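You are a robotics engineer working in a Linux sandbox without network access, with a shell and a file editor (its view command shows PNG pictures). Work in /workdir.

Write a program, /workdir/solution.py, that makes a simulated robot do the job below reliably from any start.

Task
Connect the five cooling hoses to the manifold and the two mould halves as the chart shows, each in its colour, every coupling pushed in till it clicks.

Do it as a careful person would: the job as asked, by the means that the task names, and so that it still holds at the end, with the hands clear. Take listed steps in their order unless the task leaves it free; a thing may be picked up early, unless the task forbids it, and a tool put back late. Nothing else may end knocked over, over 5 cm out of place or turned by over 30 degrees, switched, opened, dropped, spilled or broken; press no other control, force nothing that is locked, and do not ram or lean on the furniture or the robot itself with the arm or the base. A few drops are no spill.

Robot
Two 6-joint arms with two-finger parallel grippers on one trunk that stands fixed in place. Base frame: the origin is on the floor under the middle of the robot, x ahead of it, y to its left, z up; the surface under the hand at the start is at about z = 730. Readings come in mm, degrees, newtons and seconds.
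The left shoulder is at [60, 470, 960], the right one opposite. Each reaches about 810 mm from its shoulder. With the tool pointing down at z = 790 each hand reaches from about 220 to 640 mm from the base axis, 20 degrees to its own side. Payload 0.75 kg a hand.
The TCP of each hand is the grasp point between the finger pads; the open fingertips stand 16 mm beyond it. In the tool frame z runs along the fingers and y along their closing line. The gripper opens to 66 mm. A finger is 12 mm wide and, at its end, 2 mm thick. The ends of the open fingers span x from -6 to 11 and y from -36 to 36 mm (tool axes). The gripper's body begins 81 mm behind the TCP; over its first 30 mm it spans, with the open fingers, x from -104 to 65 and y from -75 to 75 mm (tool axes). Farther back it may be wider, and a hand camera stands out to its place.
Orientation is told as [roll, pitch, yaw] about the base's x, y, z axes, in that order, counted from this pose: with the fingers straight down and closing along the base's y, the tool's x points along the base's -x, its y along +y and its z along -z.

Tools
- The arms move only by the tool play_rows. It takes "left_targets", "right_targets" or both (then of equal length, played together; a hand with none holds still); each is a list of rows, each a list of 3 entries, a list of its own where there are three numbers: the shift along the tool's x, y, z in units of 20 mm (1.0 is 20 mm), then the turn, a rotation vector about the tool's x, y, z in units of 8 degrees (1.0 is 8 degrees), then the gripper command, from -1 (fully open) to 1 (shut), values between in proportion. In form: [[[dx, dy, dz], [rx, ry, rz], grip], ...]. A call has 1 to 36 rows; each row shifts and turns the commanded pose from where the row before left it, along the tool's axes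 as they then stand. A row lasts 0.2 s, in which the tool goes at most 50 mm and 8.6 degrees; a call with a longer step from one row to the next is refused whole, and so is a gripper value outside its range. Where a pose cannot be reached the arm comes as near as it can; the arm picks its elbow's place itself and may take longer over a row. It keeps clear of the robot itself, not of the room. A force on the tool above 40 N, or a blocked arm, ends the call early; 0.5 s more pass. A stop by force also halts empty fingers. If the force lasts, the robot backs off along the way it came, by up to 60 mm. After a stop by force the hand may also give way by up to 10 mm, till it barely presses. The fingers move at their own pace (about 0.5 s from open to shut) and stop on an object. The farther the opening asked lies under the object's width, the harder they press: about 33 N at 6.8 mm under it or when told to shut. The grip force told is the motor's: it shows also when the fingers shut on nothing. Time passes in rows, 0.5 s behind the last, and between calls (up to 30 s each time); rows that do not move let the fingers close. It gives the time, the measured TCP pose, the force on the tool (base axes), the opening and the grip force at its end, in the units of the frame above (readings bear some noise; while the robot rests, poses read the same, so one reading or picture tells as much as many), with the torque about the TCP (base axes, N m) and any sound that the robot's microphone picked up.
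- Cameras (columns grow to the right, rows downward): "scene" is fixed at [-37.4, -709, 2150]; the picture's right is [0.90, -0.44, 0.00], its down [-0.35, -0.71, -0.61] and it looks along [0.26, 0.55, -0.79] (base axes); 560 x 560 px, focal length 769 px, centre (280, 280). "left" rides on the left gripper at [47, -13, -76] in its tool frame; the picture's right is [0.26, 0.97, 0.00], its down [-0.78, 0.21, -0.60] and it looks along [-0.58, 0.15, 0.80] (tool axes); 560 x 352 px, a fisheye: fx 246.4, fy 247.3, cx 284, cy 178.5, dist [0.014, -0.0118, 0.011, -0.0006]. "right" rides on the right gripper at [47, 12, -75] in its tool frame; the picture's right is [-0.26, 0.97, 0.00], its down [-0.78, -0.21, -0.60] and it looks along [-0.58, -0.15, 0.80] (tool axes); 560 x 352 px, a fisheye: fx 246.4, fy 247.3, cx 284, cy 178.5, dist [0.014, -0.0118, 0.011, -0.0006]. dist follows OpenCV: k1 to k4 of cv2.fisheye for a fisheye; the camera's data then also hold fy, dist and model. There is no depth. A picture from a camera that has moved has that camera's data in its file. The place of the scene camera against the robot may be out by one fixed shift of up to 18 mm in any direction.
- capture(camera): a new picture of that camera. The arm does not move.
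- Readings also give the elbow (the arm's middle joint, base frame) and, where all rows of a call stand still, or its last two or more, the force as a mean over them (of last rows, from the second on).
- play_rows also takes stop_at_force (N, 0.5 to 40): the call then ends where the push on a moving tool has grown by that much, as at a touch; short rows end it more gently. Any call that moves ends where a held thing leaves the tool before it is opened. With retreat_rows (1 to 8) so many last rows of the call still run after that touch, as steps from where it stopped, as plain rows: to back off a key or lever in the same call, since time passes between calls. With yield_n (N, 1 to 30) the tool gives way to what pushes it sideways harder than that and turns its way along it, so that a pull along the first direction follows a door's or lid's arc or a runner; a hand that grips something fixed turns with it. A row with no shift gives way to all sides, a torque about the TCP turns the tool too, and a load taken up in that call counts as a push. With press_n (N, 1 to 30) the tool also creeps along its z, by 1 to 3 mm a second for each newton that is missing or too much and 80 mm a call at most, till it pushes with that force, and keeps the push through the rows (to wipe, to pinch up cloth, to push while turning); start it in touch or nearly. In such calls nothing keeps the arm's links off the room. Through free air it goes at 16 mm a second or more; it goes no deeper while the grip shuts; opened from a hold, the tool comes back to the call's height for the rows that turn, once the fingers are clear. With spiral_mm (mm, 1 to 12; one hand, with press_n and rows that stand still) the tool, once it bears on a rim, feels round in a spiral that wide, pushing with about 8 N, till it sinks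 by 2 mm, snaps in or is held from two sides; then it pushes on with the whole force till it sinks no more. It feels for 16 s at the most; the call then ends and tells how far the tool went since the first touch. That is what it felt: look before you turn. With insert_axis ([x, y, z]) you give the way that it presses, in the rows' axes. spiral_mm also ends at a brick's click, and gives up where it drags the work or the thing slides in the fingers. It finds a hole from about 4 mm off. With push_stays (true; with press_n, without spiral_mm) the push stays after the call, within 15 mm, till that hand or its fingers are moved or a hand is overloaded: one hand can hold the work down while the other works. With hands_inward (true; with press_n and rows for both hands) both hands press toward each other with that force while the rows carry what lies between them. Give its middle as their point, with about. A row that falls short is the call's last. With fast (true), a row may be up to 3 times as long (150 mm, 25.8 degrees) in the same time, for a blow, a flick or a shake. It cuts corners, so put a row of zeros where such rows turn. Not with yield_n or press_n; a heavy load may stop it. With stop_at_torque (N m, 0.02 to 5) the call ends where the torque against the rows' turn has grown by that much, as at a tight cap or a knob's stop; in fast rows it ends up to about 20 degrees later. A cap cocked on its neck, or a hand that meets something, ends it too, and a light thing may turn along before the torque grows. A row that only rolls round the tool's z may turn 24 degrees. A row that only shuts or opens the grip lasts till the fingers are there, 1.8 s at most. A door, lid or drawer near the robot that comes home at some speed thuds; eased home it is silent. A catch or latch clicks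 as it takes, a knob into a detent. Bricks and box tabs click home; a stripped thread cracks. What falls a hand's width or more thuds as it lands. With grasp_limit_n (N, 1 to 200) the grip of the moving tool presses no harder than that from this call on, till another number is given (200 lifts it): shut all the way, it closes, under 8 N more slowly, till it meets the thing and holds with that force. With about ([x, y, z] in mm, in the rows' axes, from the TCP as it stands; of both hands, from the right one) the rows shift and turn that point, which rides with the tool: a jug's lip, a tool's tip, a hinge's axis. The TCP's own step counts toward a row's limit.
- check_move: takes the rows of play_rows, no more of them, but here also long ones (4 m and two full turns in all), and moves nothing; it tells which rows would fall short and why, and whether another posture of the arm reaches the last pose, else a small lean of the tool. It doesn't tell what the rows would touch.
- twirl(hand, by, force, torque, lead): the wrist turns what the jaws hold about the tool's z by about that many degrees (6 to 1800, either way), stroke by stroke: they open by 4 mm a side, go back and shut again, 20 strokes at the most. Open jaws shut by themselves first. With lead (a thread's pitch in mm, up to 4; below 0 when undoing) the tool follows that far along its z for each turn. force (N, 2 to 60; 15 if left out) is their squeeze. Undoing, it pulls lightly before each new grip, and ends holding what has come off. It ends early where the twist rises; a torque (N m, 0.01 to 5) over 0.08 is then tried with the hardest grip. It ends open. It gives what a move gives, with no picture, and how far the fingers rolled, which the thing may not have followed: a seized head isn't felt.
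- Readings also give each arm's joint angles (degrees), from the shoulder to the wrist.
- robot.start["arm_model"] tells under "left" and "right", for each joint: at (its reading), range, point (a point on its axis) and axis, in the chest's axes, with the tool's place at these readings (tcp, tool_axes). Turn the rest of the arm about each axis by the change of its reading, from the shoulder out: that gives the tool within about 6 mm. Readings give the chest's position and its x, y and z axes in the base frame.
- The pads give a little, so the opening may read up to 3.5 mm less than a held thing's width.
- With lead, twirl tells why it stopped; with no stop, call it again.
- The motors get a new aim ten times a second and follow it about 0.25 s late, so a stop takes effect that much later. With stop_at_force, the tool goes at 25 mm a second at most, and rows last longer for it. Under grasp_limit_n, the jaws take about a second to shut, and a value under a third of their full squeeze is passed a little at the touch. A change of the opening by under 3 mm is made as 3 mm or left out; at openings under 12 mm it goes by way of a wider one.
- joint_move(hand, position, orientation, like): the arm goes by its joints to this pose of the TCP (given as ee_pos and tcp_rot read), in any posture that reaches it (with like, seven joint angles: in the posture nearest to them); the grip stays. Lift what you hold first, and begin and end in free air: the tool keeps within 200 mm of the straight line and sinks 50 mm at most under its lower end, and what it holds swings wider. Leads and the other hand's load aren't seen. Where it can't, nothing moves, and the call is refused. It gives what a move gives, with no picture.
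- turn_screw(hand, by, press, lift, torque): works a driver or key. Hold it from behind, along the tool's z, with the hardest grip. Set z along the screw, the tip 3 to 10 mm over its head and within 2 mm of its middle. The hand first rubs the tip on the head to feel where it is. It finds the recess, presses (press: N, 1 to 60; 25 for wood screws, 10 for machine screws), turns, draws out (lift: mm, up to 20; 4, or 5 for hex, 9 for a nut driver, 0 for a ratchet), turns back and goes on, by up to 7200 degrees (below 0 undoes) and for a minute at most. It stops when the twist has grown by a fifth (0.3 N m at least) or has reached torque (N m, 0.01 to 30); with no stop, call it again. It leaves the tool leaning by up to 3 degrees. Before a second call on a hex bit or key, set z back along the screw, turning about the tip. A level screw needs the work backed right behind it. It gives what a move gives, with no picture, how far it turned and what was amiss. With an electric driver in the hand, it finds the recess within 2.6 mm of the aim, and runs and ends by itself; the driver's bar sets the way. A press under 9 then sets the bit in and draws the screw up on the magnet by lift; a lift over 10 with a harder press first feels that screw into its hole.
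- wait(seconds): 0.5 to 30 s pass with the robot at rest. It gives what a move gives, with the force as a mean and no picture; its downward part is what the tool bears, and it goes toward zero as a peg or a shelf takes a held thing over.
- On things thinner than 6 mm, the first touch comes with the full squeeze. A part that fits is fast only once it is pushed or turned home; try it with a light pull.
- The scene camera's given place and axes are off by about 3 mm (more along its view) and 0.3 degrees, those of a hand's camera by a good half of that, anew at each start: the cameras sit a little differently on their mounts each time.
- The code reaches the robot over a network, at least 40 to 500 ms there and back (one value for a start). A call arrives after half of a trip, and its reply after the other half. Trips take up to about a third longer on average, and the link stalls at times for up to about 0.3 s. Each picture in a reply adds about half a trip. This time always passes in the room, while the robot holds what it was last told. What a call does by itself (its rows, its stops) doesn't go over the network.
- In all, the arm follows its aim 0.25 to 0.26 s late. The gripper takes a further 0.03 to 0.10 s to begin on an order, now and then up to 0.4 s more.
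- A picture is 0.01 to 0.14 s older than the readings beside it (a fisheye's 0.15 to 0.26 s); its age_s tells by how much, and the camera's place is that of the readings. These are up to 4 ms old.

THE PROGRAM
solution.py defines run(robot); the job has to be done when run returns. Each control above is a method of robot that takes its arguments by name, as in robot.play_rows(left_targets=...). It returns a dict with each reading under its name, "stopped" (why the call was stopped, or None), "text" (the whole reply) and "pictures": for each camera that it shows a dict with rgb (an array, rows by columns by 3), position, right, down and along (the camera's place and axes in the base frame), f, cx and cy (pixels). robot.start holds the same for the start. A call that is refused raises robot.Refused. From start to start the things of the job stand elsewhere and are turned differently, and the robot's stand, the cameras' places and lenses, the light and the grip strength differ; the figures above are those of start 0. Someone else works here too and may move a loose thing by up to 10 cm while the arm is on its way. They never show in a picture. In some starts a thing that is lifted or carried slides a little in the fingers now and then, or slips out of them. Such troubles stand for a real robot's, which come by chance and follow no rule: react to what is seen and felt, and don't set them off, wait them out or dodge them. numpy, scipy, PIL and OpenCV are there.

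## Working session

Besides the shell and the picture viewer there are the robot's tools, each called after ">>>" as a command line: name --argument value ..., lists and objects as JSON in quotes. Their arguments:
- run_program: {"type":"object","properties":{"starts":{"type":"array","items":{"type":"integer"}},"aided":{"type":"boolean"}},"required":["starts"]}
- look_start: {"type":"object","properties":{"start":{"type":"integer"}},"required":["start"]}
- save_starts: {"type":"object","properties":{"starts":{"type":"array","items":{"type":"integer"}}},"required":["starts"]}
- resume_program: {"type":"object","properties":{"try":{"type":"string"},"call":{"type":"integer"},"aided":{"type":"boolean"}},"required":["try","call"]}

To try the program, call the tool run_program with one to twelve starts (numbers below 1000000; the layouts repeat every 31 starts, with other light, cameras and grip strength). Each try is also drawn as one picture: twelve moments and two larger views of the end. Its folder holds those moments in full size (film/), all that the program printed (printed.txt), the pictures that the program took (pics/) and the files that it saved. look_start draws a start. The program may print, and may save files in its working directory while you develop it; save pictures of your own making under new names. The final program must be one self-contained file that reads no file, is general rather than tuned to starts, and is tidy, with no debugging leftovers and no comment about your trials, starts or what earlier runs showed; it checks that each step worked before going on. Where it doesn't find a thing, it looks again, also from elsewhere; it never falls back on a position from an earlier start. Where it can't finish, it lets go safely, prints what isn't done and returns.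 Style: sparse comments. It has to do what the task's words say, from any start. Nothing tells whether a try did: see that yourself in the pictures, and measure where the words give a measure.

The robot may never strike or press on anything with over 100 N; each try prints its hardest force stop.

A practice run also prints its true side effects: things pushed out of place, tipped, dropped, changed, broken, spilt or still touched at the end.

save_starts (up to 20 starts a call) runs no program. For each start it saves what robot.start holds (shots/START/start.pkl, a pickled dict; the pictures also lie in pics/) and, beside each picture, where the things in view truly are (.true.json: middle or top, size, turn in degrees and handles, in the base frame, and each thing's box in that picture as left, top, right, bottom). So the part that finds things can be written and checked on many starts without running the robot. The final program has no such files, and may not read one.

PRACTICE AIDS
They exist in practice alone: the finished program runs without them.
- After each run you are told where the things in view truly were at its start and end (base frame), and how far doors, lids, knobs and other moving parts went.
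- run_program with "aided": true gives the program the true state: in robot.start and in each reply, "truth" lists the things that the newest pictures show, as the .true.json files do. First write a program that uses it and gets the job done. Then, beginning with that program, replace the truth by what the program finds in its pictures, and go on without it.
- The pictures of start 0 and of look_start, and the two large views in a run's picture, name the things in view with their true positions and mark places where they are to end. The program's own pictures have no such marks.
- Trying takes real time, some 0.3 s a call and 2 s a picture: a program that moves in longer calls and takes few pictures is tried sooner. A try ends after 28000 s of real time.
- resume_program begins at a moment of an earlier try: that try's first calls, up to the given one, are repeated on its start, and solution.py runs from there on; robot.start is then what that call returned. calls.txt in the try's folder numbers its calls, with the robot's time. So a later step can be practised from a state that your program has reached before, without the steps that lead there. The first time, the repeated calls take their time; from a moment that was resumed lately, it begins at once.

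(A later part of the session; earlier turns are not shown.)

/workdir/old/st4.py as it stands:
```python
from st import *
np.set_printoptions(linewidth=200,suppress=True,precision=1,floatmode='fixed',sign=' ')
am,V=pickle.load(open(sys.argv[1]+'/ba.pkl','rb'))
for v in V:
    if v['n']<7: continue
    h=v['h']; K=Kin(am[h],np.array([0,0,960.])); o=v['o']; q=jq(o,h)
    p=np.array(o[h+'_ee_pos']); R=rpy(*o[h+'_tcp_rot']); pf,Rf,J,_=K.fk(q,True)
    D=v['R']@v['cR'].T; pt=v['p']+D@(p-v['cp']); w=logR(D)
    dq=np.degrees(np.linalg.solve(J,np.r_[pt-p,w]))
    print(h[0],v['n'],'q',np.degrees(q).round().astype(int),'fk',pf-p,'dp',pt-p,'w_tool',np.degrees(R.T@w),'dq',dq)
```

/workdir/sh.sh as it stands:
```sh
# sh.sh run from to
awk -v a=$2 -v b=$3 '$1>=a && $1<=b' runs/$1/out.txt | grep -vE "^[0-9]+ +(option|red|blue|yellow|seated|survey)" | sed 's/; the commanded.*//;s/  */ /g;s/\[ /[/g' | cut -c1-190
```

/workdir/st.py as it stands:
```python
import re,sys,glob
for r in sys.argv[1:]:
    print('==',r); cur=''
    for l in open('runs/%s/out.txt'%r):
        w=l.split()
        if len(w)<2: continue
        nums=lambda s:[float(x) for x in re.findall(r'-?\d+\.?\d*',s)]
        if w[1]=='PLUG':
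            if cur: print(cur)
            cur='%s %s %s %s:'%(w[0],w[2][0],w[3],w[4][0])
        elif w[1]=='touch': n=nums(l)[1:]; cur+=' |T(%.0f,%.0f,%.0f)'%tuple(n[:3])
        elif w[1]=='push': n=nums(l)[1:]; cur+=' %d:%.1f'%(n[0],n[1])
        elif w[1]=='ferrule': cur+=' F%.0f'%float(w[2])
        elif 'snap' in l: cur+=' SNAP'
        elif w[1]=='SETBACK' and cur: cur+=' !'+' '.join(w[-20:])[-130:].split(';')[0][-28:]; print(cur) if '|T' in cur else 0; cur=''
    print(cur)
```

View /workdir/v/a.png

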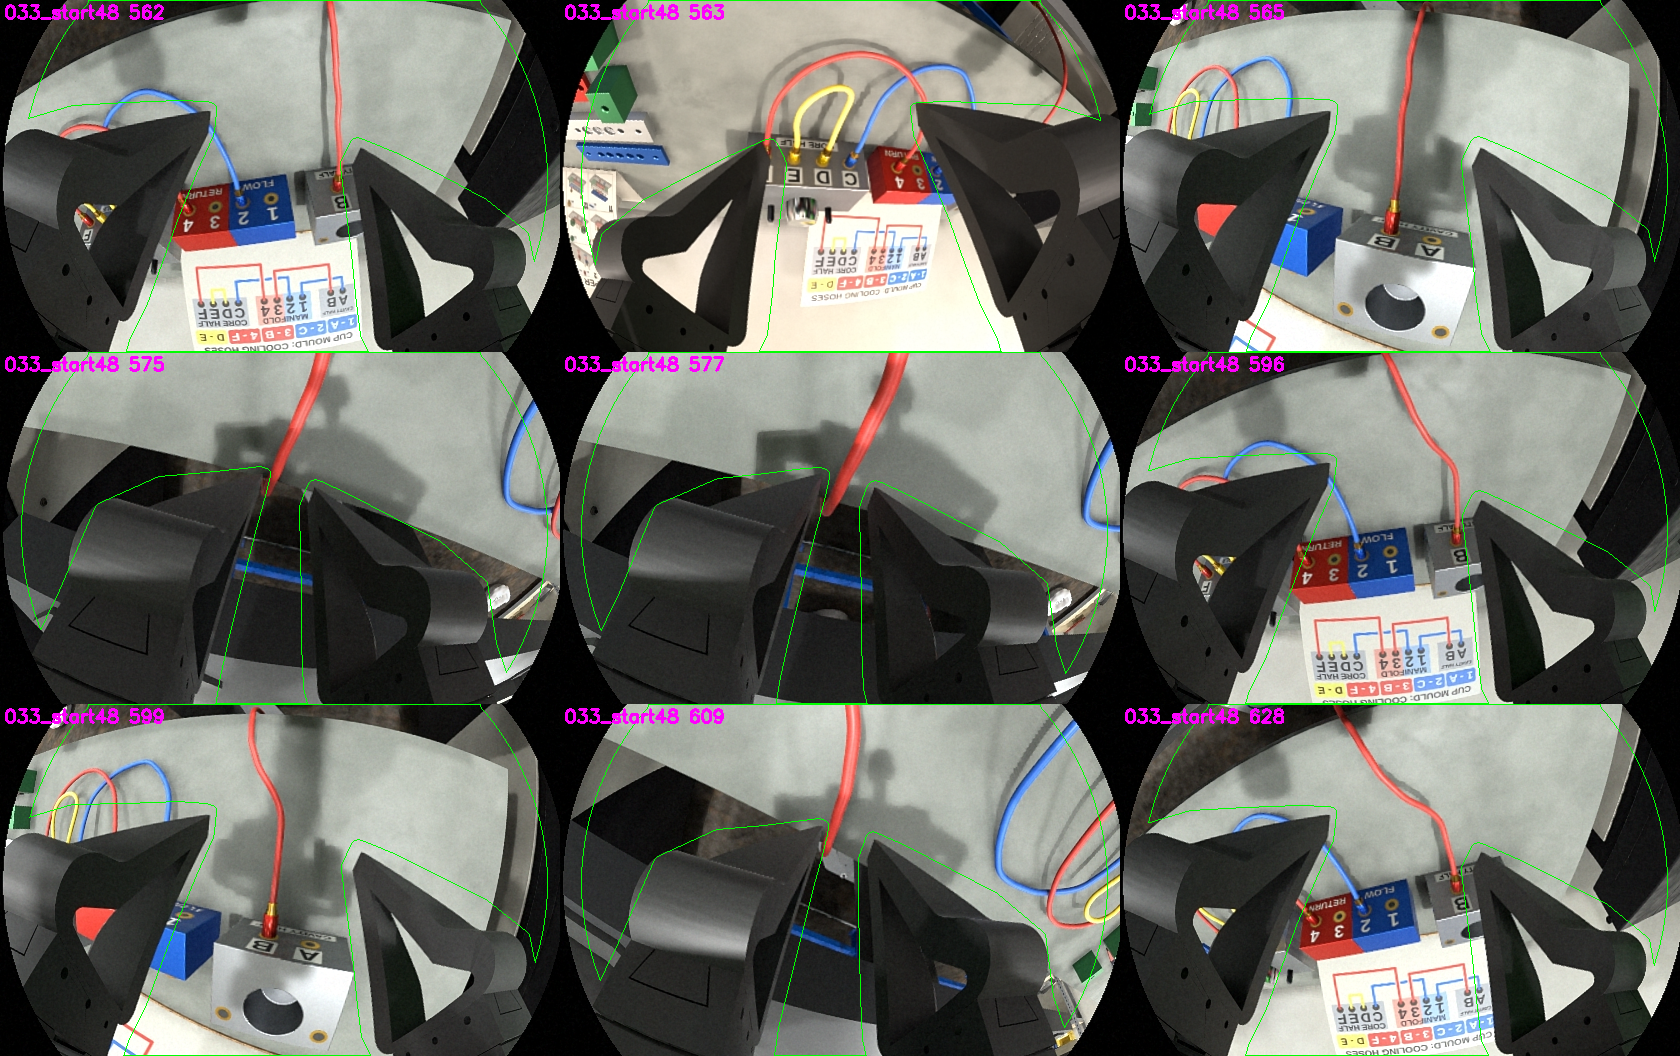

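View /workdir/runs/033_start48/film.png

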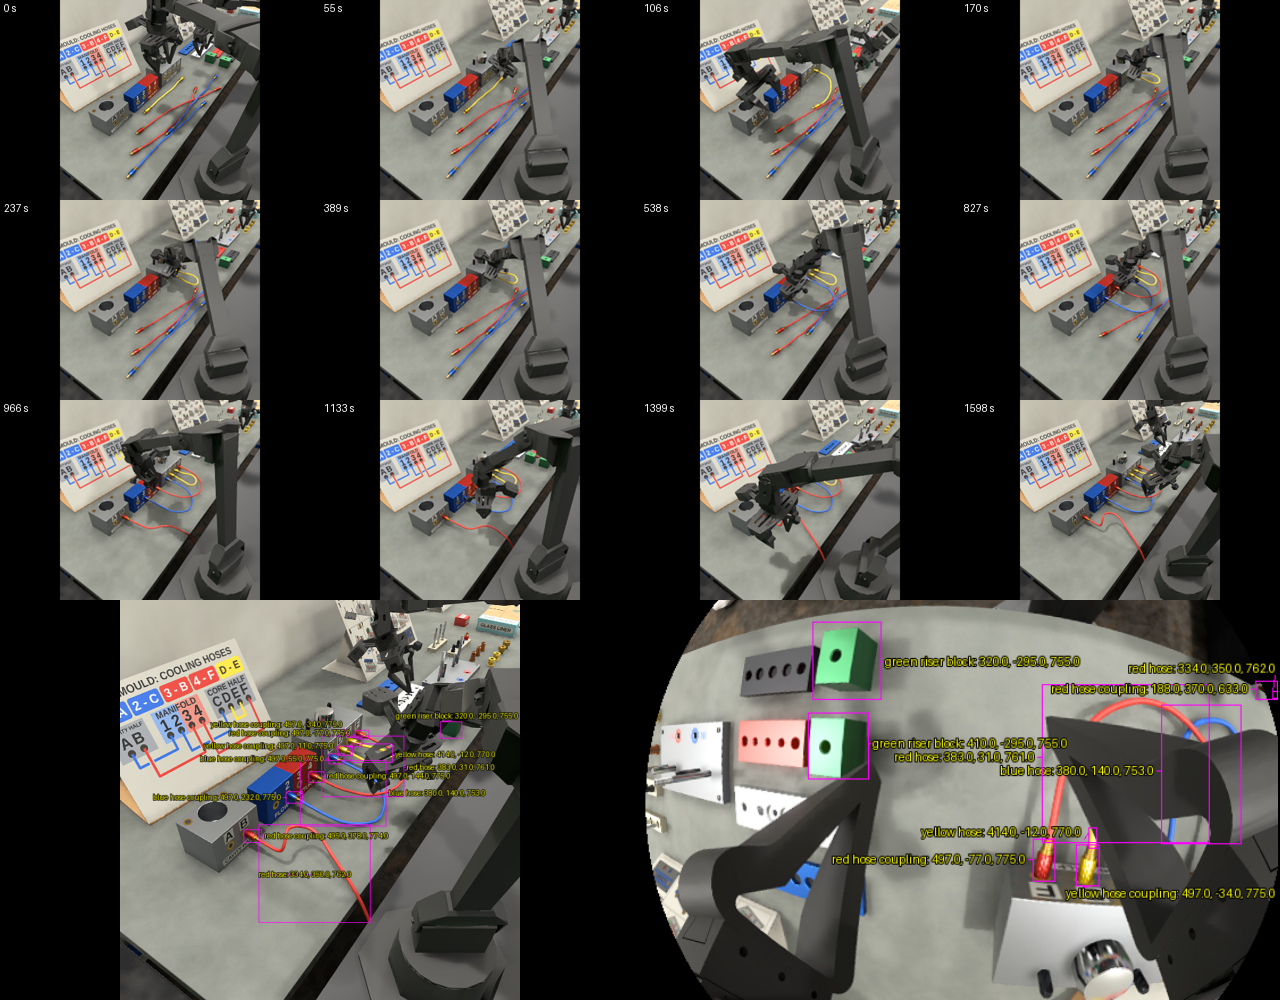

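```bash
cd /workdir && python3 st4.py 033; for a in "48 74 197" "40 76 207"; do set -- $a; echo "== $a"; sh sh.sh 033_start$1 $2 $3 | grep -E "PLUG|hover|shut|held|touch|push|missed|SETBACK" | cut -c1-170; done
```

```text
A left multi  5 miss 00000 | held y 0.2 m 1.05 first touch [ 1.1 -0.1 -0.7] true [ 6.6 -2.   0.5] [2.3 3.1 1.3]
B left multi  5 miss 00000 | held y 0.3 m 1.05 first touch [ 1.1 -0.5 -0.6] true [ 6.4 -2.2  1.4] [1.9 3.  1.2]
B left single 1 miss 0 | held y 1.3 m 1.06 first touch [1.3 0.3 0. ] true [ 5.8 -1.4  1.2] [0. 0. 0.]
1 left multi  2 miss 00 | held y 0.7 m 1.06 first touch [ 0.3  0.2 -1.1] true [ 5.1 -5.   3. ] [2.4 2.8 1.4]
1 left single 3 miss 000 | held y 0.4 m 1.05 first touch [1.  0.2 0.1] true [ 5.4 -0.5 -0.3] [1.  2.1 1.4]
2 left multi  3 miss 0!00 | held y 0.4 m 1.00 first touch [ 1.2  0.3 -0. ] true [2.7 0.3 0.6] [2.2 0.7 2.2]
2 left single 4 miss 0010 | held y 0.7 m 1.05 first touch [ 1.  -0.2  0.2] true [ 5.9 -2.9  1.2] [2.4 2.4 0.8]
3 left multi  5 miss 0!0000 | held y 0.5 m 0.98 first touch [ 1.3 -0.2 -0.4] true [ 4.6 -2.4  1.8] [2.2 2.6 1.6]
3 left single 1 miss 0 | held y 0.8 m 1.02 first touch [ 1.9  0.3 -0.6] true [ 4.7  0.9 -1.5] [0. 0. 0.]
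4 left multi  4 miss 0112 | held y 0.6 m 0.95 first touch [ 1.3 -0.  -0.2] true [ 3.2 -1.5  3.2] [2.5 1.1 2.5]
4 left single 2 miss 00 | held y 0.4 m 0.99 first touch [-0.2 -0.8  0.8] true [ 6.7 -2.9 -0.9] [1.7 2.4 0. ]
C left multi  2 miss 00 | held y 0.8 m 1.06 first touch [ 0.9  0.1 -0.8] true [ 2.1 -3.1  0.9] [0.5 2.9 0. ]
C left single 3 miss 000 | held y 1.1 m 1.06 first touch [ 0.6 -0.7 -0.7] true [ 5.6  0.2 -0.4] [1.1 1.4 1.5]
C right single 1 miss 1 | held y -0.4 m 1.04 first touch [ 0.2 -0.4  0.9] true [ 2.7 -0.7  1.8] [0. 0. 0.]
D left multi  6 miss 010!9!02 | held y 1.0 m 0.98 first touch [-0.3 -0.8 -0.3] true [2.1 0.  1.9] [3.6 3.  4.7]
D left single 2 miss 8!0 | held y 0.5 m 0.88 first touch [ 1.  -0.8  0.1] true [ 2.3 -2.2  3.8] [1.  0.5 1.2]
D right multi  1 miss 0 | held y -2.4 m 1.05 first touch [ 0.7  0.8 -0.5] true [ 4.8 -1.   4.9] [0. 0. 0.]
E left single 6 miss 010000 | held y 0.3 m 1.04 first touch [-0.1 -0.9 -0.5] true [ 3.1 -1.6  0. ] [2.8 2.7 0.9]
F left single 1 miss 0 | held y 1.8 m 1.06 first touch [ 0.3 -1.  -0.7] true [2.4 0.6 0.1] [0. 0. 0.]
F right multi  5 miss 10000 | held y -0.4 m 1.05 first touch [ 0.3  1.  -0.2] true [ 5.3 -1.2 -1. ] [2.6 1.8 1.5]

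033_start40 76 D left 1 8 False the coupling sits badly in the last [0.4 0.6 3.5] first [ 0.8 -0.7  0.3] held [-9.7  0.6 15.6  0.9] true [ 1.3 -2.8  4.9]
033_start48 74 D left 2 9 False the coupling does not go in last [ 0.7 -0.9 -1.1] first [ 0.9 -0.6  0.7] held [-11.6   2.1  20.6   0.9] true [-0.3  3.   5. ]
033_start48 443 4 left 2 2 True  last [-0.2 -0.3 -2.3] first [ 1.3  0.7 -0. ] held [-8.   1.8 15.2  0.8] true [-1.1 -2.1  7.2]
033_start49 86 D left 2 2 True  last [ 1.6  0.3 -1.4] first [-0.2  0.4  0.7] held [-10.9   0.8  20.2   0.9] true [-3.3 -4.7  5.6]
== 48 74 197
74 PLUG yellow D left [-138.2 -259.7 13.5 66.3 17.6 20. ] 30.0 cpu 38
77 hover [-138.1 -255.9 10.4] [-1. -1. -0.4] 68 -2 m 1.07 TRUE [2.9 1.7 -2.3] tilt 88
79 hover [-138.7 -254.9 10. ] [-0.6 1. -0.4] 69 -2 m 1.07 TRUE [3.5 0.8 -1.9] tilt 88
90 shut 14.4 [-2.8 0.1 -1.2 0. 0.2 0.3] [-5.1 6.4 1.9]
96 held [-11.6 2.1 20.6] from [-3.8 -0. 18.2] ang [-0.6 15. ] 20 m 0.89 ['D'] now [-42.7 -4.1 -11.1] TRUE [-0.3 3. 5. ] tilt 82
102 touch [0.9 -0.6 0.7] [-6.4 6.5 1.1]
103 push 6 [2.7 -0.7 0.6] [-12.8 6.1 2.6]
104 push 10 [3.2 -1.7 -0.8] [-18.2 8.5 4. ]
105 push 13 [3.6 -2.2 -2.7] [-15. 4.1 0.2]
106 missed -3.0532219546687904
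109 held [-11.7 2.3 20.7] from [-3.8 -0. 18.2] ang [-0.5 7.9] 20 m 0.91 ['D'] now [-46.8 -2.3 -7.9] TRUE [-1. 3.2 6.4] tilt 91
115 touch [0.3 0.3 -1. ] [-8.4 7.1 2.1]
116 push 6 [0.5 -0.3 -1.2] [-16.2 11. 2.9]
117 missed -3.113642200168964
120 held [-11.4 1.9 20.6] from [-3.8 -0. 18.2] ang [-0.5 7.4] 20 m 0.91 [] now [-47. 0.2 -9.2] TRUE [-0.8 2.7 5.9] tilt 91
126 touch [0.2 -0. -2.7] [-8.8 7.9 2. ]
127 push 6 [0.3 -1. -2.6] [-15.2 8.6 2.1]
128 missed -2.8148982747351616
131 held [-11.8 2.3 20.7] from [-3.8 -0. 18.2] ang [-0.5 6.8] 20 m 0.91 [] now [-46.8 -0.7 -9.2] TRUE [-0.8 2.8 6.8] tilt 92
137 touch [0.8 -0.4 2.7] [-8.5 6.9 1.2]
138 push 6 [0.9 -0.3 2.7] [-15.4 8.9 2.5]
139 push 10 [1.1 -1. 2.1] [-20.5 10.7 3.4]
140 missed -3.478443765335419
143 held [-11.6 2.2 20.7] from [-3.8 -0. 18.2] ang [-0.5 6.3] 20 m 0.91 [] now [-46.5 0.8 -7.1] TRUE [-1.6 3.4 6.6] tilt 95
149 touch [0.5 1.1 -0.2] [-8.4 7.9 2.1]
150 push 6 [0.6 0.8 0.1] [-16.8 10.4 3.2]
151 missed -3.549053981814776
154 held [-11.7 2. 20.7] from [-3.8 -0. 18.2] ang [-0.5 6.5] 20 m 0.91 ['D'] now [-46.9 -0.3 -5.7] TRUE [-1.3 4.4 6.9] tilt 95
160 touch [0.3 -3.1 -1.3] [-8.9 6.8 1.7]
161 push 6 [0.6 -4. -2.4] [-16.4 10. 3.1]
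162 missed -3.8487683433329654
165 held [-11.3 1.8 20.6] from [-3.8 -0. 18.2] ang [-0.5 6. ] 20 m 0.91 ['D'] now [-47.6 -0.2 -5. ] TRUE [-0.9 4.5 6.4] tilt 97
171 touch [-0.4 2. -1.9] [-8.1 7. 1.9]
172 push 6 [-0. 0.7 -3.1] [-12.9 5.9 1.8]
173 missed -3.240218514454023
176 held [-11.4 2.2 20.6] from [-3.8 -0. 18.2] ang [-0.4 5.4] 20 m 0.91 ['D'] now [-46.4 -1.3 -6.2] TRUE [-1.7 4.6 7.2] tilt 96
182 touch [0.1 -0.4 2.8] [-9.5 7.4 1.9]
183 push 6 [0.3 -0.3 3.1] [-16.1 9. 2.4]
184 missed -2.8419610088506686
187 held [-11.2 1.9 20.5] from [-3.8 -0. 18.2] ang [-0.4 5.4] 20 m 0.91 [] now [-45.4 0.3 -7.7] TRUE [-1.5 3.9 6.4] tilt 96
193 touch [0.7 -0.9 -1.1] [-8.8 7.6 2. ]
194 push 6 [0.8 -0.6 -0.3] [-14.2 8.4 3.7]
195 missed -2.956662114838987
197 SETBACK the coupling does not go in
== 40 76 207
76 PLUG yellow D left [-131.2 -251.2 19.1 64.5 12.7 0. ] 30.0 cpu 36
81 hover [-128. -252.2 9.7] [1.5 -4.4 -9.6] 61 -15 m 1.06 TRUE [5.3 -3. 1.3] tilt 74
83 hover [-128.1 -252.1 9.9] [-0.1 0. 0.2] 62 -16 m 1.06 TRUE [5.4 -2.9 0.9] tilt 74
92 shut 14.7 [-0.3 0.7 -1.9 0.2 0.2 0.2] [-2.1 0.5 6.4]
98 held [-9.7 0.6 15.6] from [-3.8 -0. 13.8] ang [0.3 15. ] 20 m 0.87 ['D'] now [-44.6 -3.7 -8.2] TRUE [1.3 -2.8 4.9] tilt 80
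104 touch [0.8 -0.7 0.3] [-6.4 6.2 1.8]
105 push 6 [2.2 -0.6 -1.3] [-11.8 7.6 2. ]
106 push 10 [2.6 -1.5 -3.1] [-17.8 10.3 3.2]
107 push 13 [3. -2.2 -5.1] [-18.2 6.4 1.2]
108 missed -3.2560699074694854
111 held [-10.1 1. 15.7] from [-3.8 -0. 13.8] ang [0. 10.] 20 m 0.91 ['D'] now [-48.9 0.1 -3.7] TRUE [0.6 -3. 7.4] tilt 92
119 touch [0.3 -0.4 0.7] [-6.6 7.1 1.8]
120 push 6 [0.2 -0.6 -0.1] [-13.3 7.6 1.9]
121 missed -3.0046446634460757
124 held [-9.7 1.2 15.6] from [-3.8 -0. 13.8] ang [0.1 9.4] 20 m 0.91 ['D'] now [-49.7 0.9 -3.9] TRUE [0.6 -2.4 7.4] tilt 93
132 touch [0.5 0.6 -3.3] [-8.3 7.7 2.6]
133 push 6 [0.7 -0.6 -3.5] [-13.7 7.7 2.4]
134 missed -3.188966026895995
137 held [-9.8 1.3 15.6] from [-3.8 -0. 13.8] ang [0. 9.7] 20 m 0.91 ['D'] now [-49.5 0.3 -3.4] TRUE [0.1 -2. 6.7] tilt 93
145 touch [-0.1 0.2 1.5] [-8.1 7.1 1.7]
146 push 6 [-0. -0.5 1.2] [-15.1 9.2 2.3]
147 missed -2.3091577612024308
150 held [-9.9 1.1 15.7] from [-3.8 -0. 13.8] ang [0.1 9.7] 20 m 0.91 ['D'] now [-48.1 0.3 -4.5] TRUE [0.3 -1.9 7.1] tilt 93
158 touch [0.9 1.9 0.5] [-7.5 5.7 1.6]
159 push 6 [0.9 1.1 0.2] [-12.9 7.2 2.4]
160 push 10 [1.1 0.9 -0.1] [-12.8 3.9 1. ]
161 missed -2.7650979910477864
164 held [-9.6 1. 15.5] from [-3.8 -0. 13.8] ang [0.1 8.9] 20 m 0.91 ['D'] now [-48.6 -0.1 -4. ] TRUE [-0.6 -2.3 7.2] tilt 93
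172 touch [0.1 -2.7 -1.5] [-7.2 7.1 2. ]
173 push 6 [0. -3. -0.7] [-13.3 8.9 2.7]
174 missed -2.3421178100338533
177 held [-10. 1.2 15.7] from [-3.8 -0. 13.8] ang [0.1 8.5] 20 m 0.91 ['D'] now [-48. -0.1 -4.3] TRUE [0.1 -2.3 7.3] tilt 93
185 touch [-0.3 0.8 -3. ] [-7. 6.2 1.9]
186 push 6 [1. 1.1 -2.4] [-9.6 4.9 3.5]
187 push 10 [1.8 -0.7 -5.5] [-16. 6.4 0.6]
188 missed -4.005449331568393
191 held [-11.1 0.9 16.1] from [-3.8 -0. 13.8] ang [0.1 8.8] 20 m 0.91 ['D'] now [-49.3 0.5 -3.1] TRUE [-1.8 -0.7 7.9] tilt 98
199 touch [0.4 0.6 3.5] [-7.2 5.9 2.3]
200 push 6 [1.8 -0.1 2.2] [-12.4 6.2 1.4]
201 push 10 [2.6 -0.7 0.3] [-9.7 1.3 0.6]
202 push 13 [3.7 -1.9 -1. ] [-17.5 7.7 1.5]
203 missed -7.7505416108148815
206 held [-10. 0.8 15.7] from [-3.8 -0. 13.8] ang [0.3 6. ] 20 m 0.91 ['D'] now [-52.1 1.9 0.9] TRUE [-1.8 -0.7 9.3] tilt 107
207 SETBACK the coupling sits badly in the fingers
```

```bash
cd /workdir && for a in "35 390 445" "39 625 680" "43 83 140"; do set -- $a; echo "== $a"; sh sh.sh 033_start$1 $2 $3 | grep -E "PLUG|hover|shut|held|touch|push|missed|SETBACK|ferrule|reseat|rings" | cut -c1-170; done
```

```text
== 35 390 445
390 PLUG blue 2 left [-119.6 -155.2 10.8 90.3 7.6 0. ] 30.0 cpu 124
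395 hover [-119.3 -151.5 10.3] [0.2 -0. -0.9] 91 -11 m 1.06 TRUE [4.1 3.2 -3.6] tilt 79
397 hover [-119.2 -151.3 9.6] [0.2 0.2 -0.7] 91 -10 m 1.06 TRUE [4. 3. -2.9] tilt 79
406 shut 14.2 [1.2 -0.6 -6.1 0.2 -0.5 -0.1] [2.1 -2. 4.9]
412 held [-9.7 1.4 16.3] from [-3.8 -0. 14.3] ang [0.4 16.2] 20 m 0.91 ['C', '2'] now [-47.4 1.4 -9.1] TRUE [-0.4 -0.1 3.6] tilt 75
414 rings ['C', '2'] [-23.1 -1.8 -2.1]
418 touch [1.4 -0.3 -0.2] [-7.1 3.6 1.1]
419 push 6 [6.3 1.2 1.2] [-9.3 1.9 0.9]
420 push 10 [7.1 1.4 -0.9] [-17.8 4. 3.7]
421 push 14 [7.4 -0.2 -1.1] [-22.3 4.7 3.1]
422 push 17 [7.7 -0.2 -1.2] [-24.6 4.1 1.4]
423 push 20 [9.1 -0.1 -0.7] [-19.5 0.1 2.5]
424 push 23 [11.6 0.1 0.6] [-22.4 0.3 1.2]
430 ferrule 0.0 [-1.4 -0.8 0.8 -0.3 -0.2 -0.1]
430 SETBACK the coupling did not click
444 reseat 2 [-10.6 12.7 -0.1] 0.06862450590107902 TRUE [4.1 -56.4 -4.3] tilt 90
== 39 625 680
625 PLUG red 3 left [-84.3 -359.2 11.7 -51.6 7.4 0. ] 25.0 cpu 197
630 hover [-79.9 -365.3 11. ] [-0.3 -0. -0.2] -51 -14 m 1.06 TRUE [4.8 -0.3 -1.9] tilt 76
632 hover [-79.9 -365.2 10.9] [-0. 0.1 -0.1] -51 -15 m 1.06 TRUE [4.9 -0.4 -1.8] tilt 76
642 shut 14.3 [2. -0.6 -5.8 0.2 0.4 0.1] [-7.1 8.7 4.3]
648 held [-10.9 0.8 16.4] from [-7.5 0. 15.3] ang [-0.2 20.2] 20 m 0.80 ['C', '1', '3'] now [-46.5 -0. -9.5] TRUE [1.9 -0.7 4.7] tilt 75
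650 rings ['C', '3'] [-22.4 -1.5 -3.7]
654 touch [1.7 0. -0.5] [-4.8 3.9 1.3]
655 push 6 [6.5 2. 1. ] [-10.6 2.4 3.2]
656 push 10 [6.7 1.4 -1.9] [-18.9 8. 2.5]
657 push 14 [8. 0.5 -3.8] [-14.7 0.2 -0.8]
658 push 17 [8.3 0.7 -2.6] [-20.9 3.4 -1.3]
659 push 20 [10. 0.5 -1.9] [-19.8 0.5 -1.8]
660 push 23 [13.9 0.4 0.1] [-16. -1.6 -1.8]
667 ferrule 0.0 [0.3 0.3 1. 0.3 -0. -0.2]
667 SETBACK the coupling did not click
== 43 83 140
83 PLUG yellow D left [-114.7 -251.9 12.6 79.7 14.8 14. ] 30.0 cpu 41
86 hover [-115.5 -246.9 9. ] [-1.2 0.6 -1.7] 76 -4 m 1.07 TRUE [7.8 -0.1 1.9] tilt 79
88 hover [-115.9 -246.4 8.9] [-0.4 0.5 -0.1] 77 -5 m 1.06 TRUE [8.2 -0.6 2. ] tilt 79
98 shut 14.4 [0.1 -2.5 3.3 -0.5 -0.5 -0.8] [2.2 -3.4 3.9]
104 held [-12.2 2.4 19.7] from [-3.8 -0. 17. ] ang [-0.7 16.2] 20 m 0.90 ['D'] now [-43.2 -3.3 -11.5] TRUE [1.8 3.1 7.2] tilt 75
106 rings ['F', 'D'] [-24.9 -3.5 -4.1]
110 touch [-0. -1.5 -0.4] [-7.3 7.7 2.1]
111 push 6 [6.4 1.2 -0.3] [-13.1 10.3 2.3]
112 push 10 [6.9 -2.7 -3.1] [-19.3 12. 1.5]
113 push 14 [8.1 -2.2 -3.8] [-22. 10.3 0.5]
114 push 17 [8.7 -1. -3.7] [-22.3 7.9 -0.4]
115 push 20 [8.8 -0. -2.3] [-15.9 -0.4 -0.6]
116 push 23 [9.9 0.9 -1. ] [-27.3 9.9 -1.4]
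122 ferrule 14.4 [-1.9 0.1 -0.4 -0.4 0.3 0.3]
123 push 12 [14.9 14.8 4.3] [-9.4 7.9 0.3]
124 push 17 [24.1 -4.3 -5.5] [-10.4 0.1 -1.8]
131 ferrule 0.0 [2.4 -0.2 2.5 -0.4 0.7 -0.1]
131 SETBACK the coupling did not click
139 reseat D [23.7 25.7 0.2] 0.13934194945437708 TRUE [-29.3 -72.9 0.2] tilt 90
```

```bash
cd /workdir && for a in "48 74 97" "40 76 99" "43 83 105" "35 390 413" "39 625 649" "48 215 240"; do set -- $a; echo "== $a"; sh sh.sh 033_start$1 $2 $3 | grep -E "down|shut|carry|held" | cut -c1-170; done; cat t19.py | head -40
```

```text
== 48 74 97
84 down 5.0 [0.8 -3.8 6.8 0.1 0.2 -0.1] [0.5 -1.3 2.2]
85 down 2.0 [-0.1 -2.8 3.7 0. 0.1 -0.2] [0.4 -1. 2. ]
86 down -1.0 [-0.7 -2.5 1.4 -0.1 0.1 -0.1] [-0.9 -0.3 2. ]
87 down -4.0 [-2. -0.5 -1.3 -0.1 0.1 0. ] [1.6 -2.6 3.8]
88 down -7.0 [-1.7 -0.6 -1.5 -0.1 0.1 -0.1] [2.8 -5.2 8. ]
90 shut 14.4 [-2.8 0.1 -1.2 0. 0.2 0.3] [-5.1 6.4 1.9]
91 carry 0 [-1.9 0.4 -3. ] [-4.1 5.4 -0.4] 14.4
92 carry 1 [-0.9 -1.4 -0.5] [5.1 -7.2 -2.6] 14.4
93 carry 2 [-0.8 1.5 2.2] [3.3 -5.9 -3.7] 14.4
94 carry 3 [0.6 1.9 0.5] [-4.7 5.5 0.5] 14.4
96 held [-11.6 2.1 20.6] from [-3.8 -0. 18.2] ang [-0.6 15. ] 20 m 0.89 ['D'] now [-42.7 -4.1 -11.1] TRUE [-0.3 3. 5. ] tilt 82
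== 40 76 99
87 down 5.0 [-0.2 0.1 5. 0.3 0.2 -0.2] [-0.3 -0.5 2.7]
88 down 2.0 [-0.9 0.2 1.3 0.1 0.1 0.2] [-2.6 3. 2.2]
89 down -1.0 [0.6 0.5 -1.8 0. 0.3 0. ] [-1. 0.9 2.4]
90 down -4.0 [0.6 0.3 -2. 0. 0.2 0. ] [-1.5 0.1 7.7]
92 shut 14.7 [-0.3 0.7 -1.9 0.2 0.2 0.2] [-2.1 0.5 6.4]
93 carry 0 [-1.3 2.5 -4.1] [2.1 -0.4 -4.2] 14.7
94 carry 1 [-0.5 -2.2 1.3] [-3.2 5. 1.5] 14.7
95 carry 2 [0.8 1.9 -2.1] [3.8 -6. -3.9] 14.7
96 carry 3 [0.9 3.3 1.7] [-5.7 5.1 1.1] 14.4
98 held [-9.7 0.6 15.6] from [-3.8 -0. 13.8] ang [0.3 15. ] 20 m 0.87 ['D'] now [-44.6 -3.7 -8.2] TRUE [1.3 -2.8 4.9] tilt 80
== 43 83 105
93 down 5.0 [0.6 -2.1 6.5 -0.2 -0.2 -0.4] [0.8 -2.5 1.4]
94 down 2.0 [0.9 -2.2 6.2 -0.2 -0.2 -0.5] [-1.4 2.1 1.8]
95 down -1.0 [0.3 -1.6 2.8 -0.3 -0.4 -0.7] [2.1 -3.2 1.5]
96 down -4.0 [0.5 -1.7 1.9 -0.2 -0.5 -0.7] [-5.9 7.5 6.4]
98 shut 14.4 [0.1 -2.5 3.3 -0.5 -0.5 -0.8] [2.2 -3.4 3.9]
99 carry 0 [-0.9 1.4 1.3] [-8.5 10.4 0.1] 14.4
100 carry 1 [-1.6 -2. -4.1] [6.6 -9.5 -3. ] 14.4
101 carry 2 [0.9 3.5 2. ] [4.8 -8.1 -3.5] 14.4
102 carry 3 [1.7 2.9 0.4] [-6.1 7.9 1.5] 14.4
104 held [-12.2 2.4 19.7] from [-3.8 -0. 17. ] ang [-0.7 16.2] 20 m 0.90 ['D'] now [-43.2 -3.3 -11.5] TRUE [1.8 3.1 7.2] tilt 75
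== 35 390 413
401 down 5.0 [0.3 -1.7 5.8 0.2 -0.2 0. ] [0.7 -1.7 2.3]
402 down 2.0 [0.2 -1.1 2.8 0.3 -0.2 0.1] [-0.5 -1.1 1.8]
403 down -1.0 [0.4 -1.1 0.1 0.3 -0.3 0.1] [0.3 -0.5 2.4]
404 down -4.0 [0.4 -0.8 -2.4 0.3 -0.3 0.2] [0.1 -0.9 2.8]
405 down -7.0 [0.4 -0.4 -5.6 0.1 -0.3 0.2] [0.3 -1.1 3.3]
406 shut 14.2 [1.2 -0.6 -6.1 0.2 -0.5 -0.1] [2.1 -2. 4.9]
407 carry 0 [-1.3 1.3 -3.5] [-0.8 1.3 -4.6] 14.2
408 carry 1 [-0.3 -0.1 1.7] [-3.7 5.7 0.5] 14.2
409 carry 2 [1.6 -0.9 -0.1] [5.5 -4.8 -3.3] 14.2
410 carry 3 [-2.2 0.3 -0.6] [-1.2 -0.2 -4. ] 14.2
412 held [-9.7 1.4 16.3] from [-3.8 -0. 14.3] ang [0.4 16.2] 20 m 0.91 ['C', '2'] now [-47.4 1.4 -9.1] TRUE [-0.4 -0.1 3.6] tilt 75
== 39 625 649
637 down 5.0 [-0.1 -1.1 4.8 0.1 0.4 0. ] [-3.8 3.7 1.6]
638 down 2.0 [0.5 -1.4 2.7 0.1 0.5 0. ] [-2.6 2.5 1.2]
639 down -1.0 [-0.3 -0.5 -1.7 0. 0.2 0. ] [-3.9 5.1 2.3]
640 down -4.0 [-0.3 -0.1 -4.8 0.1 0. 0. ] [-5.8 7.6 2. ]
641 down -7.0 [0. -0.7 -6. 0. 0.2 0. ] [-5. 6.5 3.4]
642 shut 14.3 [2. -0.6 -5.8 0.2 0.4 0.1] [-7.1 8.7 4.3]
643 carry 0 [-2.8 0.8 -7.3] [7.3 -8.5 -3. ] 14.3
644 carry 1 [0.2 0. 0.8] [6.4 -6.9 -2.9] 14.3
645 carry 2 [0.1 1.8 1.1] [4.4 -5.2 -2.8] 14.3
646 carry 3 [0.1 -3. 2.7] [4.4 -5.8 -3.4] 14.3
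648 held [-10.9 0.8 16.4] from [-7.5 0. 15.3] ang [-0.2 20.2] 20 m 0.80 ['C', '1', '3'] now [-46.5 -0. -9.5] TRUE [1.9 -0.7 4.7] tilt 75
== 48 215 240
224 down 5.0 [-0.6 -2.2 5.8 -0. -0. -0. ] [0.1 -0.5 3.2]
225 down 2.0 [-0.8 -1.3 2.2 -0.1 -0. -0. ] [0.6 -0.5 2.3]
226 down -1.0 [0.6 0.5 -0.6 0. -0. -0.1] [-0.2 -1.3 1.7]
227 down -4.0 [0.8 0.5 -1.8 -0. -0. -0.2] [0.5 -1.3 7.3]
228 down -7.0 [0.9 0.5 -1.8 0.1 -0. -0.2] [-3.2 0.5 10.8]
230 shut 14.4 [1.9 -0.1 -1.8 0. -0.1 -0.3] [-1.8 -0.1 3.7]
231 carry 0 [-0.3 3.5 -6.2] [0.1 -0.2 -4.6] 14.4
232 carry 1 [-0.5 -0.9 -0.8] [0.8 -0.5 -4. ] 14.4
233 carry 2 [1.5 1.7 2.1] [4.4 -7.3 -3.9] 14.4
234 carry 3 [0.4 1.3 4.5] [-5.4 5.9 2. ] 14.4
236 held [-5.3 2.2 15.3] from [-3.8 0. 14.9] ang [-0.1 19.9] 20 m 1.04 ['D'] now [-50.5 -4.4 -10.2] TRUE [1.1 1.6 1.6] tilt 74
exec(open('t18.py').read().split("if __name__=='__main__':\n  ims")[0])
import os
if not os.path.exists('/tmp/hv.pkl'):
    D=[];last=None
    for r in A:
        if r['run']!=last: L=rawlog(r['run']); last=r['run']
        v=view_at(L,r['hcall']); del v.grid,v.light,v.gold,v.cal,v.arm,v.rgb,v.truth; v.maps=v.maps.astype(np.float16); v.plain=v.plain.astype(np.float16); D.append(vars(v))
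    pickle.dump(D,open('/tmp/hv.pkl','wb'))
D=pickle.load(open('/tmp/hv.pkl','rb')); grid=np.dstack(np.meshgrid(np.arange(560),np.arange(352)))
def run(**k):
    out={}
    for r,d in zip(A,D):
        v=View.__new__(View); vars(v).update(d); v.grid=grid; v.maps=v.maps.astype(np.float32); v.plain=v.plain.astype(np.float32)
        F,s,g=fit(r,v,**k); c,ax,_=r['htrue']
        e=c+24*ax+[2,0,-1]-(s.at(24)-SOCKETS[r['socket']])
        ray=unit(s.at(24)-v.p); up=unit(cross(ray,v.tool[1][:,1]))
        out.setdefault((r['colour'],r['socket'] in '1234'),[]).append([s.match,rise_of(s.axis)-rise_of(ax),(s.centre-g.centre)@g.axis,e@up,e@ray,e@v.tool[1][:,1]])
    for k,o in sorted(out.items()): o=np.array(o); print(k,len(o),'m min %.2f'%o[:,0].min(),'pitch,along,up,ray,y',o[:,1:].mean(0),o[:,1:].std(0),np.abs(o[:,1]).max().round(1))
for k in (dict(),dict(turn=(.3,3)),dict(turn=(.3,1.5))): print(k); run(**k)
```

```bash
cd /workdir && cat t18.py; cat st5.py | head -50
```

```text
exec(open('t5.py').read().split("if __name__")[0])
A=[r for r in pickle.load(open('/tmp/att.pkl','rb'))]
def fit(r,v,spread=(5,1.5,.3),turn=(.3,8)):
    p,R=v.tool; t=np.radians(r['pitch']); ax=np.array([-np.cos(t),0,np.sin(t)])
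    seen=Coupling(r['colour'],p+R@r['taken'],R@ax); axes=np.c_[seen.axis,R[:,1],cross(seen.axis,R[:,1])]
    F=HeldFit([v],seen,blur=.6); s=F.solve(spread,turn,axes)
    return F,s,seen
if __name__=='__main__':
  ims=[];names=[]
  for a in sys.argv[1:]:
    run,c=a.split(':'); r=[r for r in A if r['run']==run and r['hcall']==int(c)][0]
    L=rawlog(run); v=view_at(L,int(c)); F,s,g=fit(r,v); print(a,np.round(F.shares,2).tolist(),'%.2f'%s.match,(s.centre-g.centre)@g.axis,rise_of(s.axis)-rise_of(g.axis))
    u=v.project(g.centre).astype(int); w=np.s_[u[1]-50:u[1]+60,u[0]-35:u[0]+35]; k=4
    big=lambda im: cv2.resize(im[w],None,fx=k,fy=k,interpolation=cv2.INTER_NEAREST)
    im=big(np.clip(v.rgb[...,::-1]*1.6,0,255).astype(np.uint8)); m=big(mapim(v)); m[big((v.plain[...,COLOURS.index(r['colour'])]<.5).astype(np.uint8))>0,1]=90
    for cp,col in((g,(0,255,0)),(s,(255,0,255))):
        for t in(-24,-12,12,24):
            q=((v.project(cp.at(t))-u+[35,50]+.5)*k).astype(int); cv2.circle(im,tuple(q),2,col,-1); cv2.circle(m,tuple(q),2,col,-1)
    ims.append(np.hstack([im,m])); names.append(a)
  mont(ims,3,'v/a.png',names)
import sys,re,glob,pickle,numpy as np
np.set_printoptions(linewidth=220,suppress=True,precision=1)
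SY=dict(zip('AB1234CDEF',(0,44,146,190,234,278,368,412,456,500)))
n=lambda s:[float(x) for x in re.findall(r'-?\d+\.?\d*',s)]
rows=[]
for pat in sys.argv[1:]:
  for run in sorted(glob.glob('runs/'+pat+'*')):
    if run.endswith('029_start68'): continue
    L=pickle.load(open(run+'/log.pkl','rb')); base=L[0][3]['base']
    x=L[-1][3]['cal']['x']; org=np.array([min((461,511,561),key=lambda a:abs(a-x[0])),min((372,422),key=lambda a:abs(a-x[1])),775.])
    def true(i,colour,socket):
        T=L[i-base][2].get('truth')
        if not T: return None
        s=org-[0,SY[socket],0]
        c=min((t for t in T if t['name']==colour+' hose coupling'),key=lambda t:np.linalg.norm(np.array(t['centre'])-s+[55,0,5]))
        ce=np.array(c['centre']); h=min((np.array(p) for t in T if t['name']==colour+' hose' for p in t['corners']),key=lambda p:np.linalg.norm(p-ce+[24,0,0]))
        ax=(ce-h)/24; 
        t=np.radians(c['tilt']-90)
        return ce-s, np.array([np.cos(t),ax[1],np.sin(t)]), ax
    cur=None
    for l in open(run+'/out.txt'):
        w=l.split()
        if len(w)<2: continue
        if w[1]=='PLUG': cur=dict(run=run[5:],colour=w[2],socket=w[3],arm=w[4]); k=0; att=None
        if w[1] in('SHIFT','survey','RESEAT'): cur=None
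        if not cur: continue
        if w[1]=='held':
            v=n(l); att=dict(cur,k=k,hcall=int(w[0]),held=np.array(v[1:4]),taken=np.array(v[4:7]),ang=np.array(v[7:9]),pitch=v[9],m=v[10],htrue=true(int(w[0]),cur['colour'],cur['socket']),hnow=np.array(n(l.split('now')[1])[:3]),ok=None,push=[],org=org); k+=1
        if w[1]=='rings': att.update(call=int(w[0]),rings=l.count("'")//2,est=np.array(n(l.split(']')[1])[:3]),true=true(int(w[0]),cur['colour'],cur['socket']))
        if w[1]=='near': att['near']=np.array(n(l)[1:4])
        if w[1]=='touch': att['touch']=np.array(n(l)[1:4]); att['ok']=True; rows.append(att)
        if w[1]=='push' and att: att['push'].append(n(l)[1:5])
        if w[1]=='missed': att['ok']=False
pickle.dump(rows,open('/tmp/att.pkl','wb'))
```

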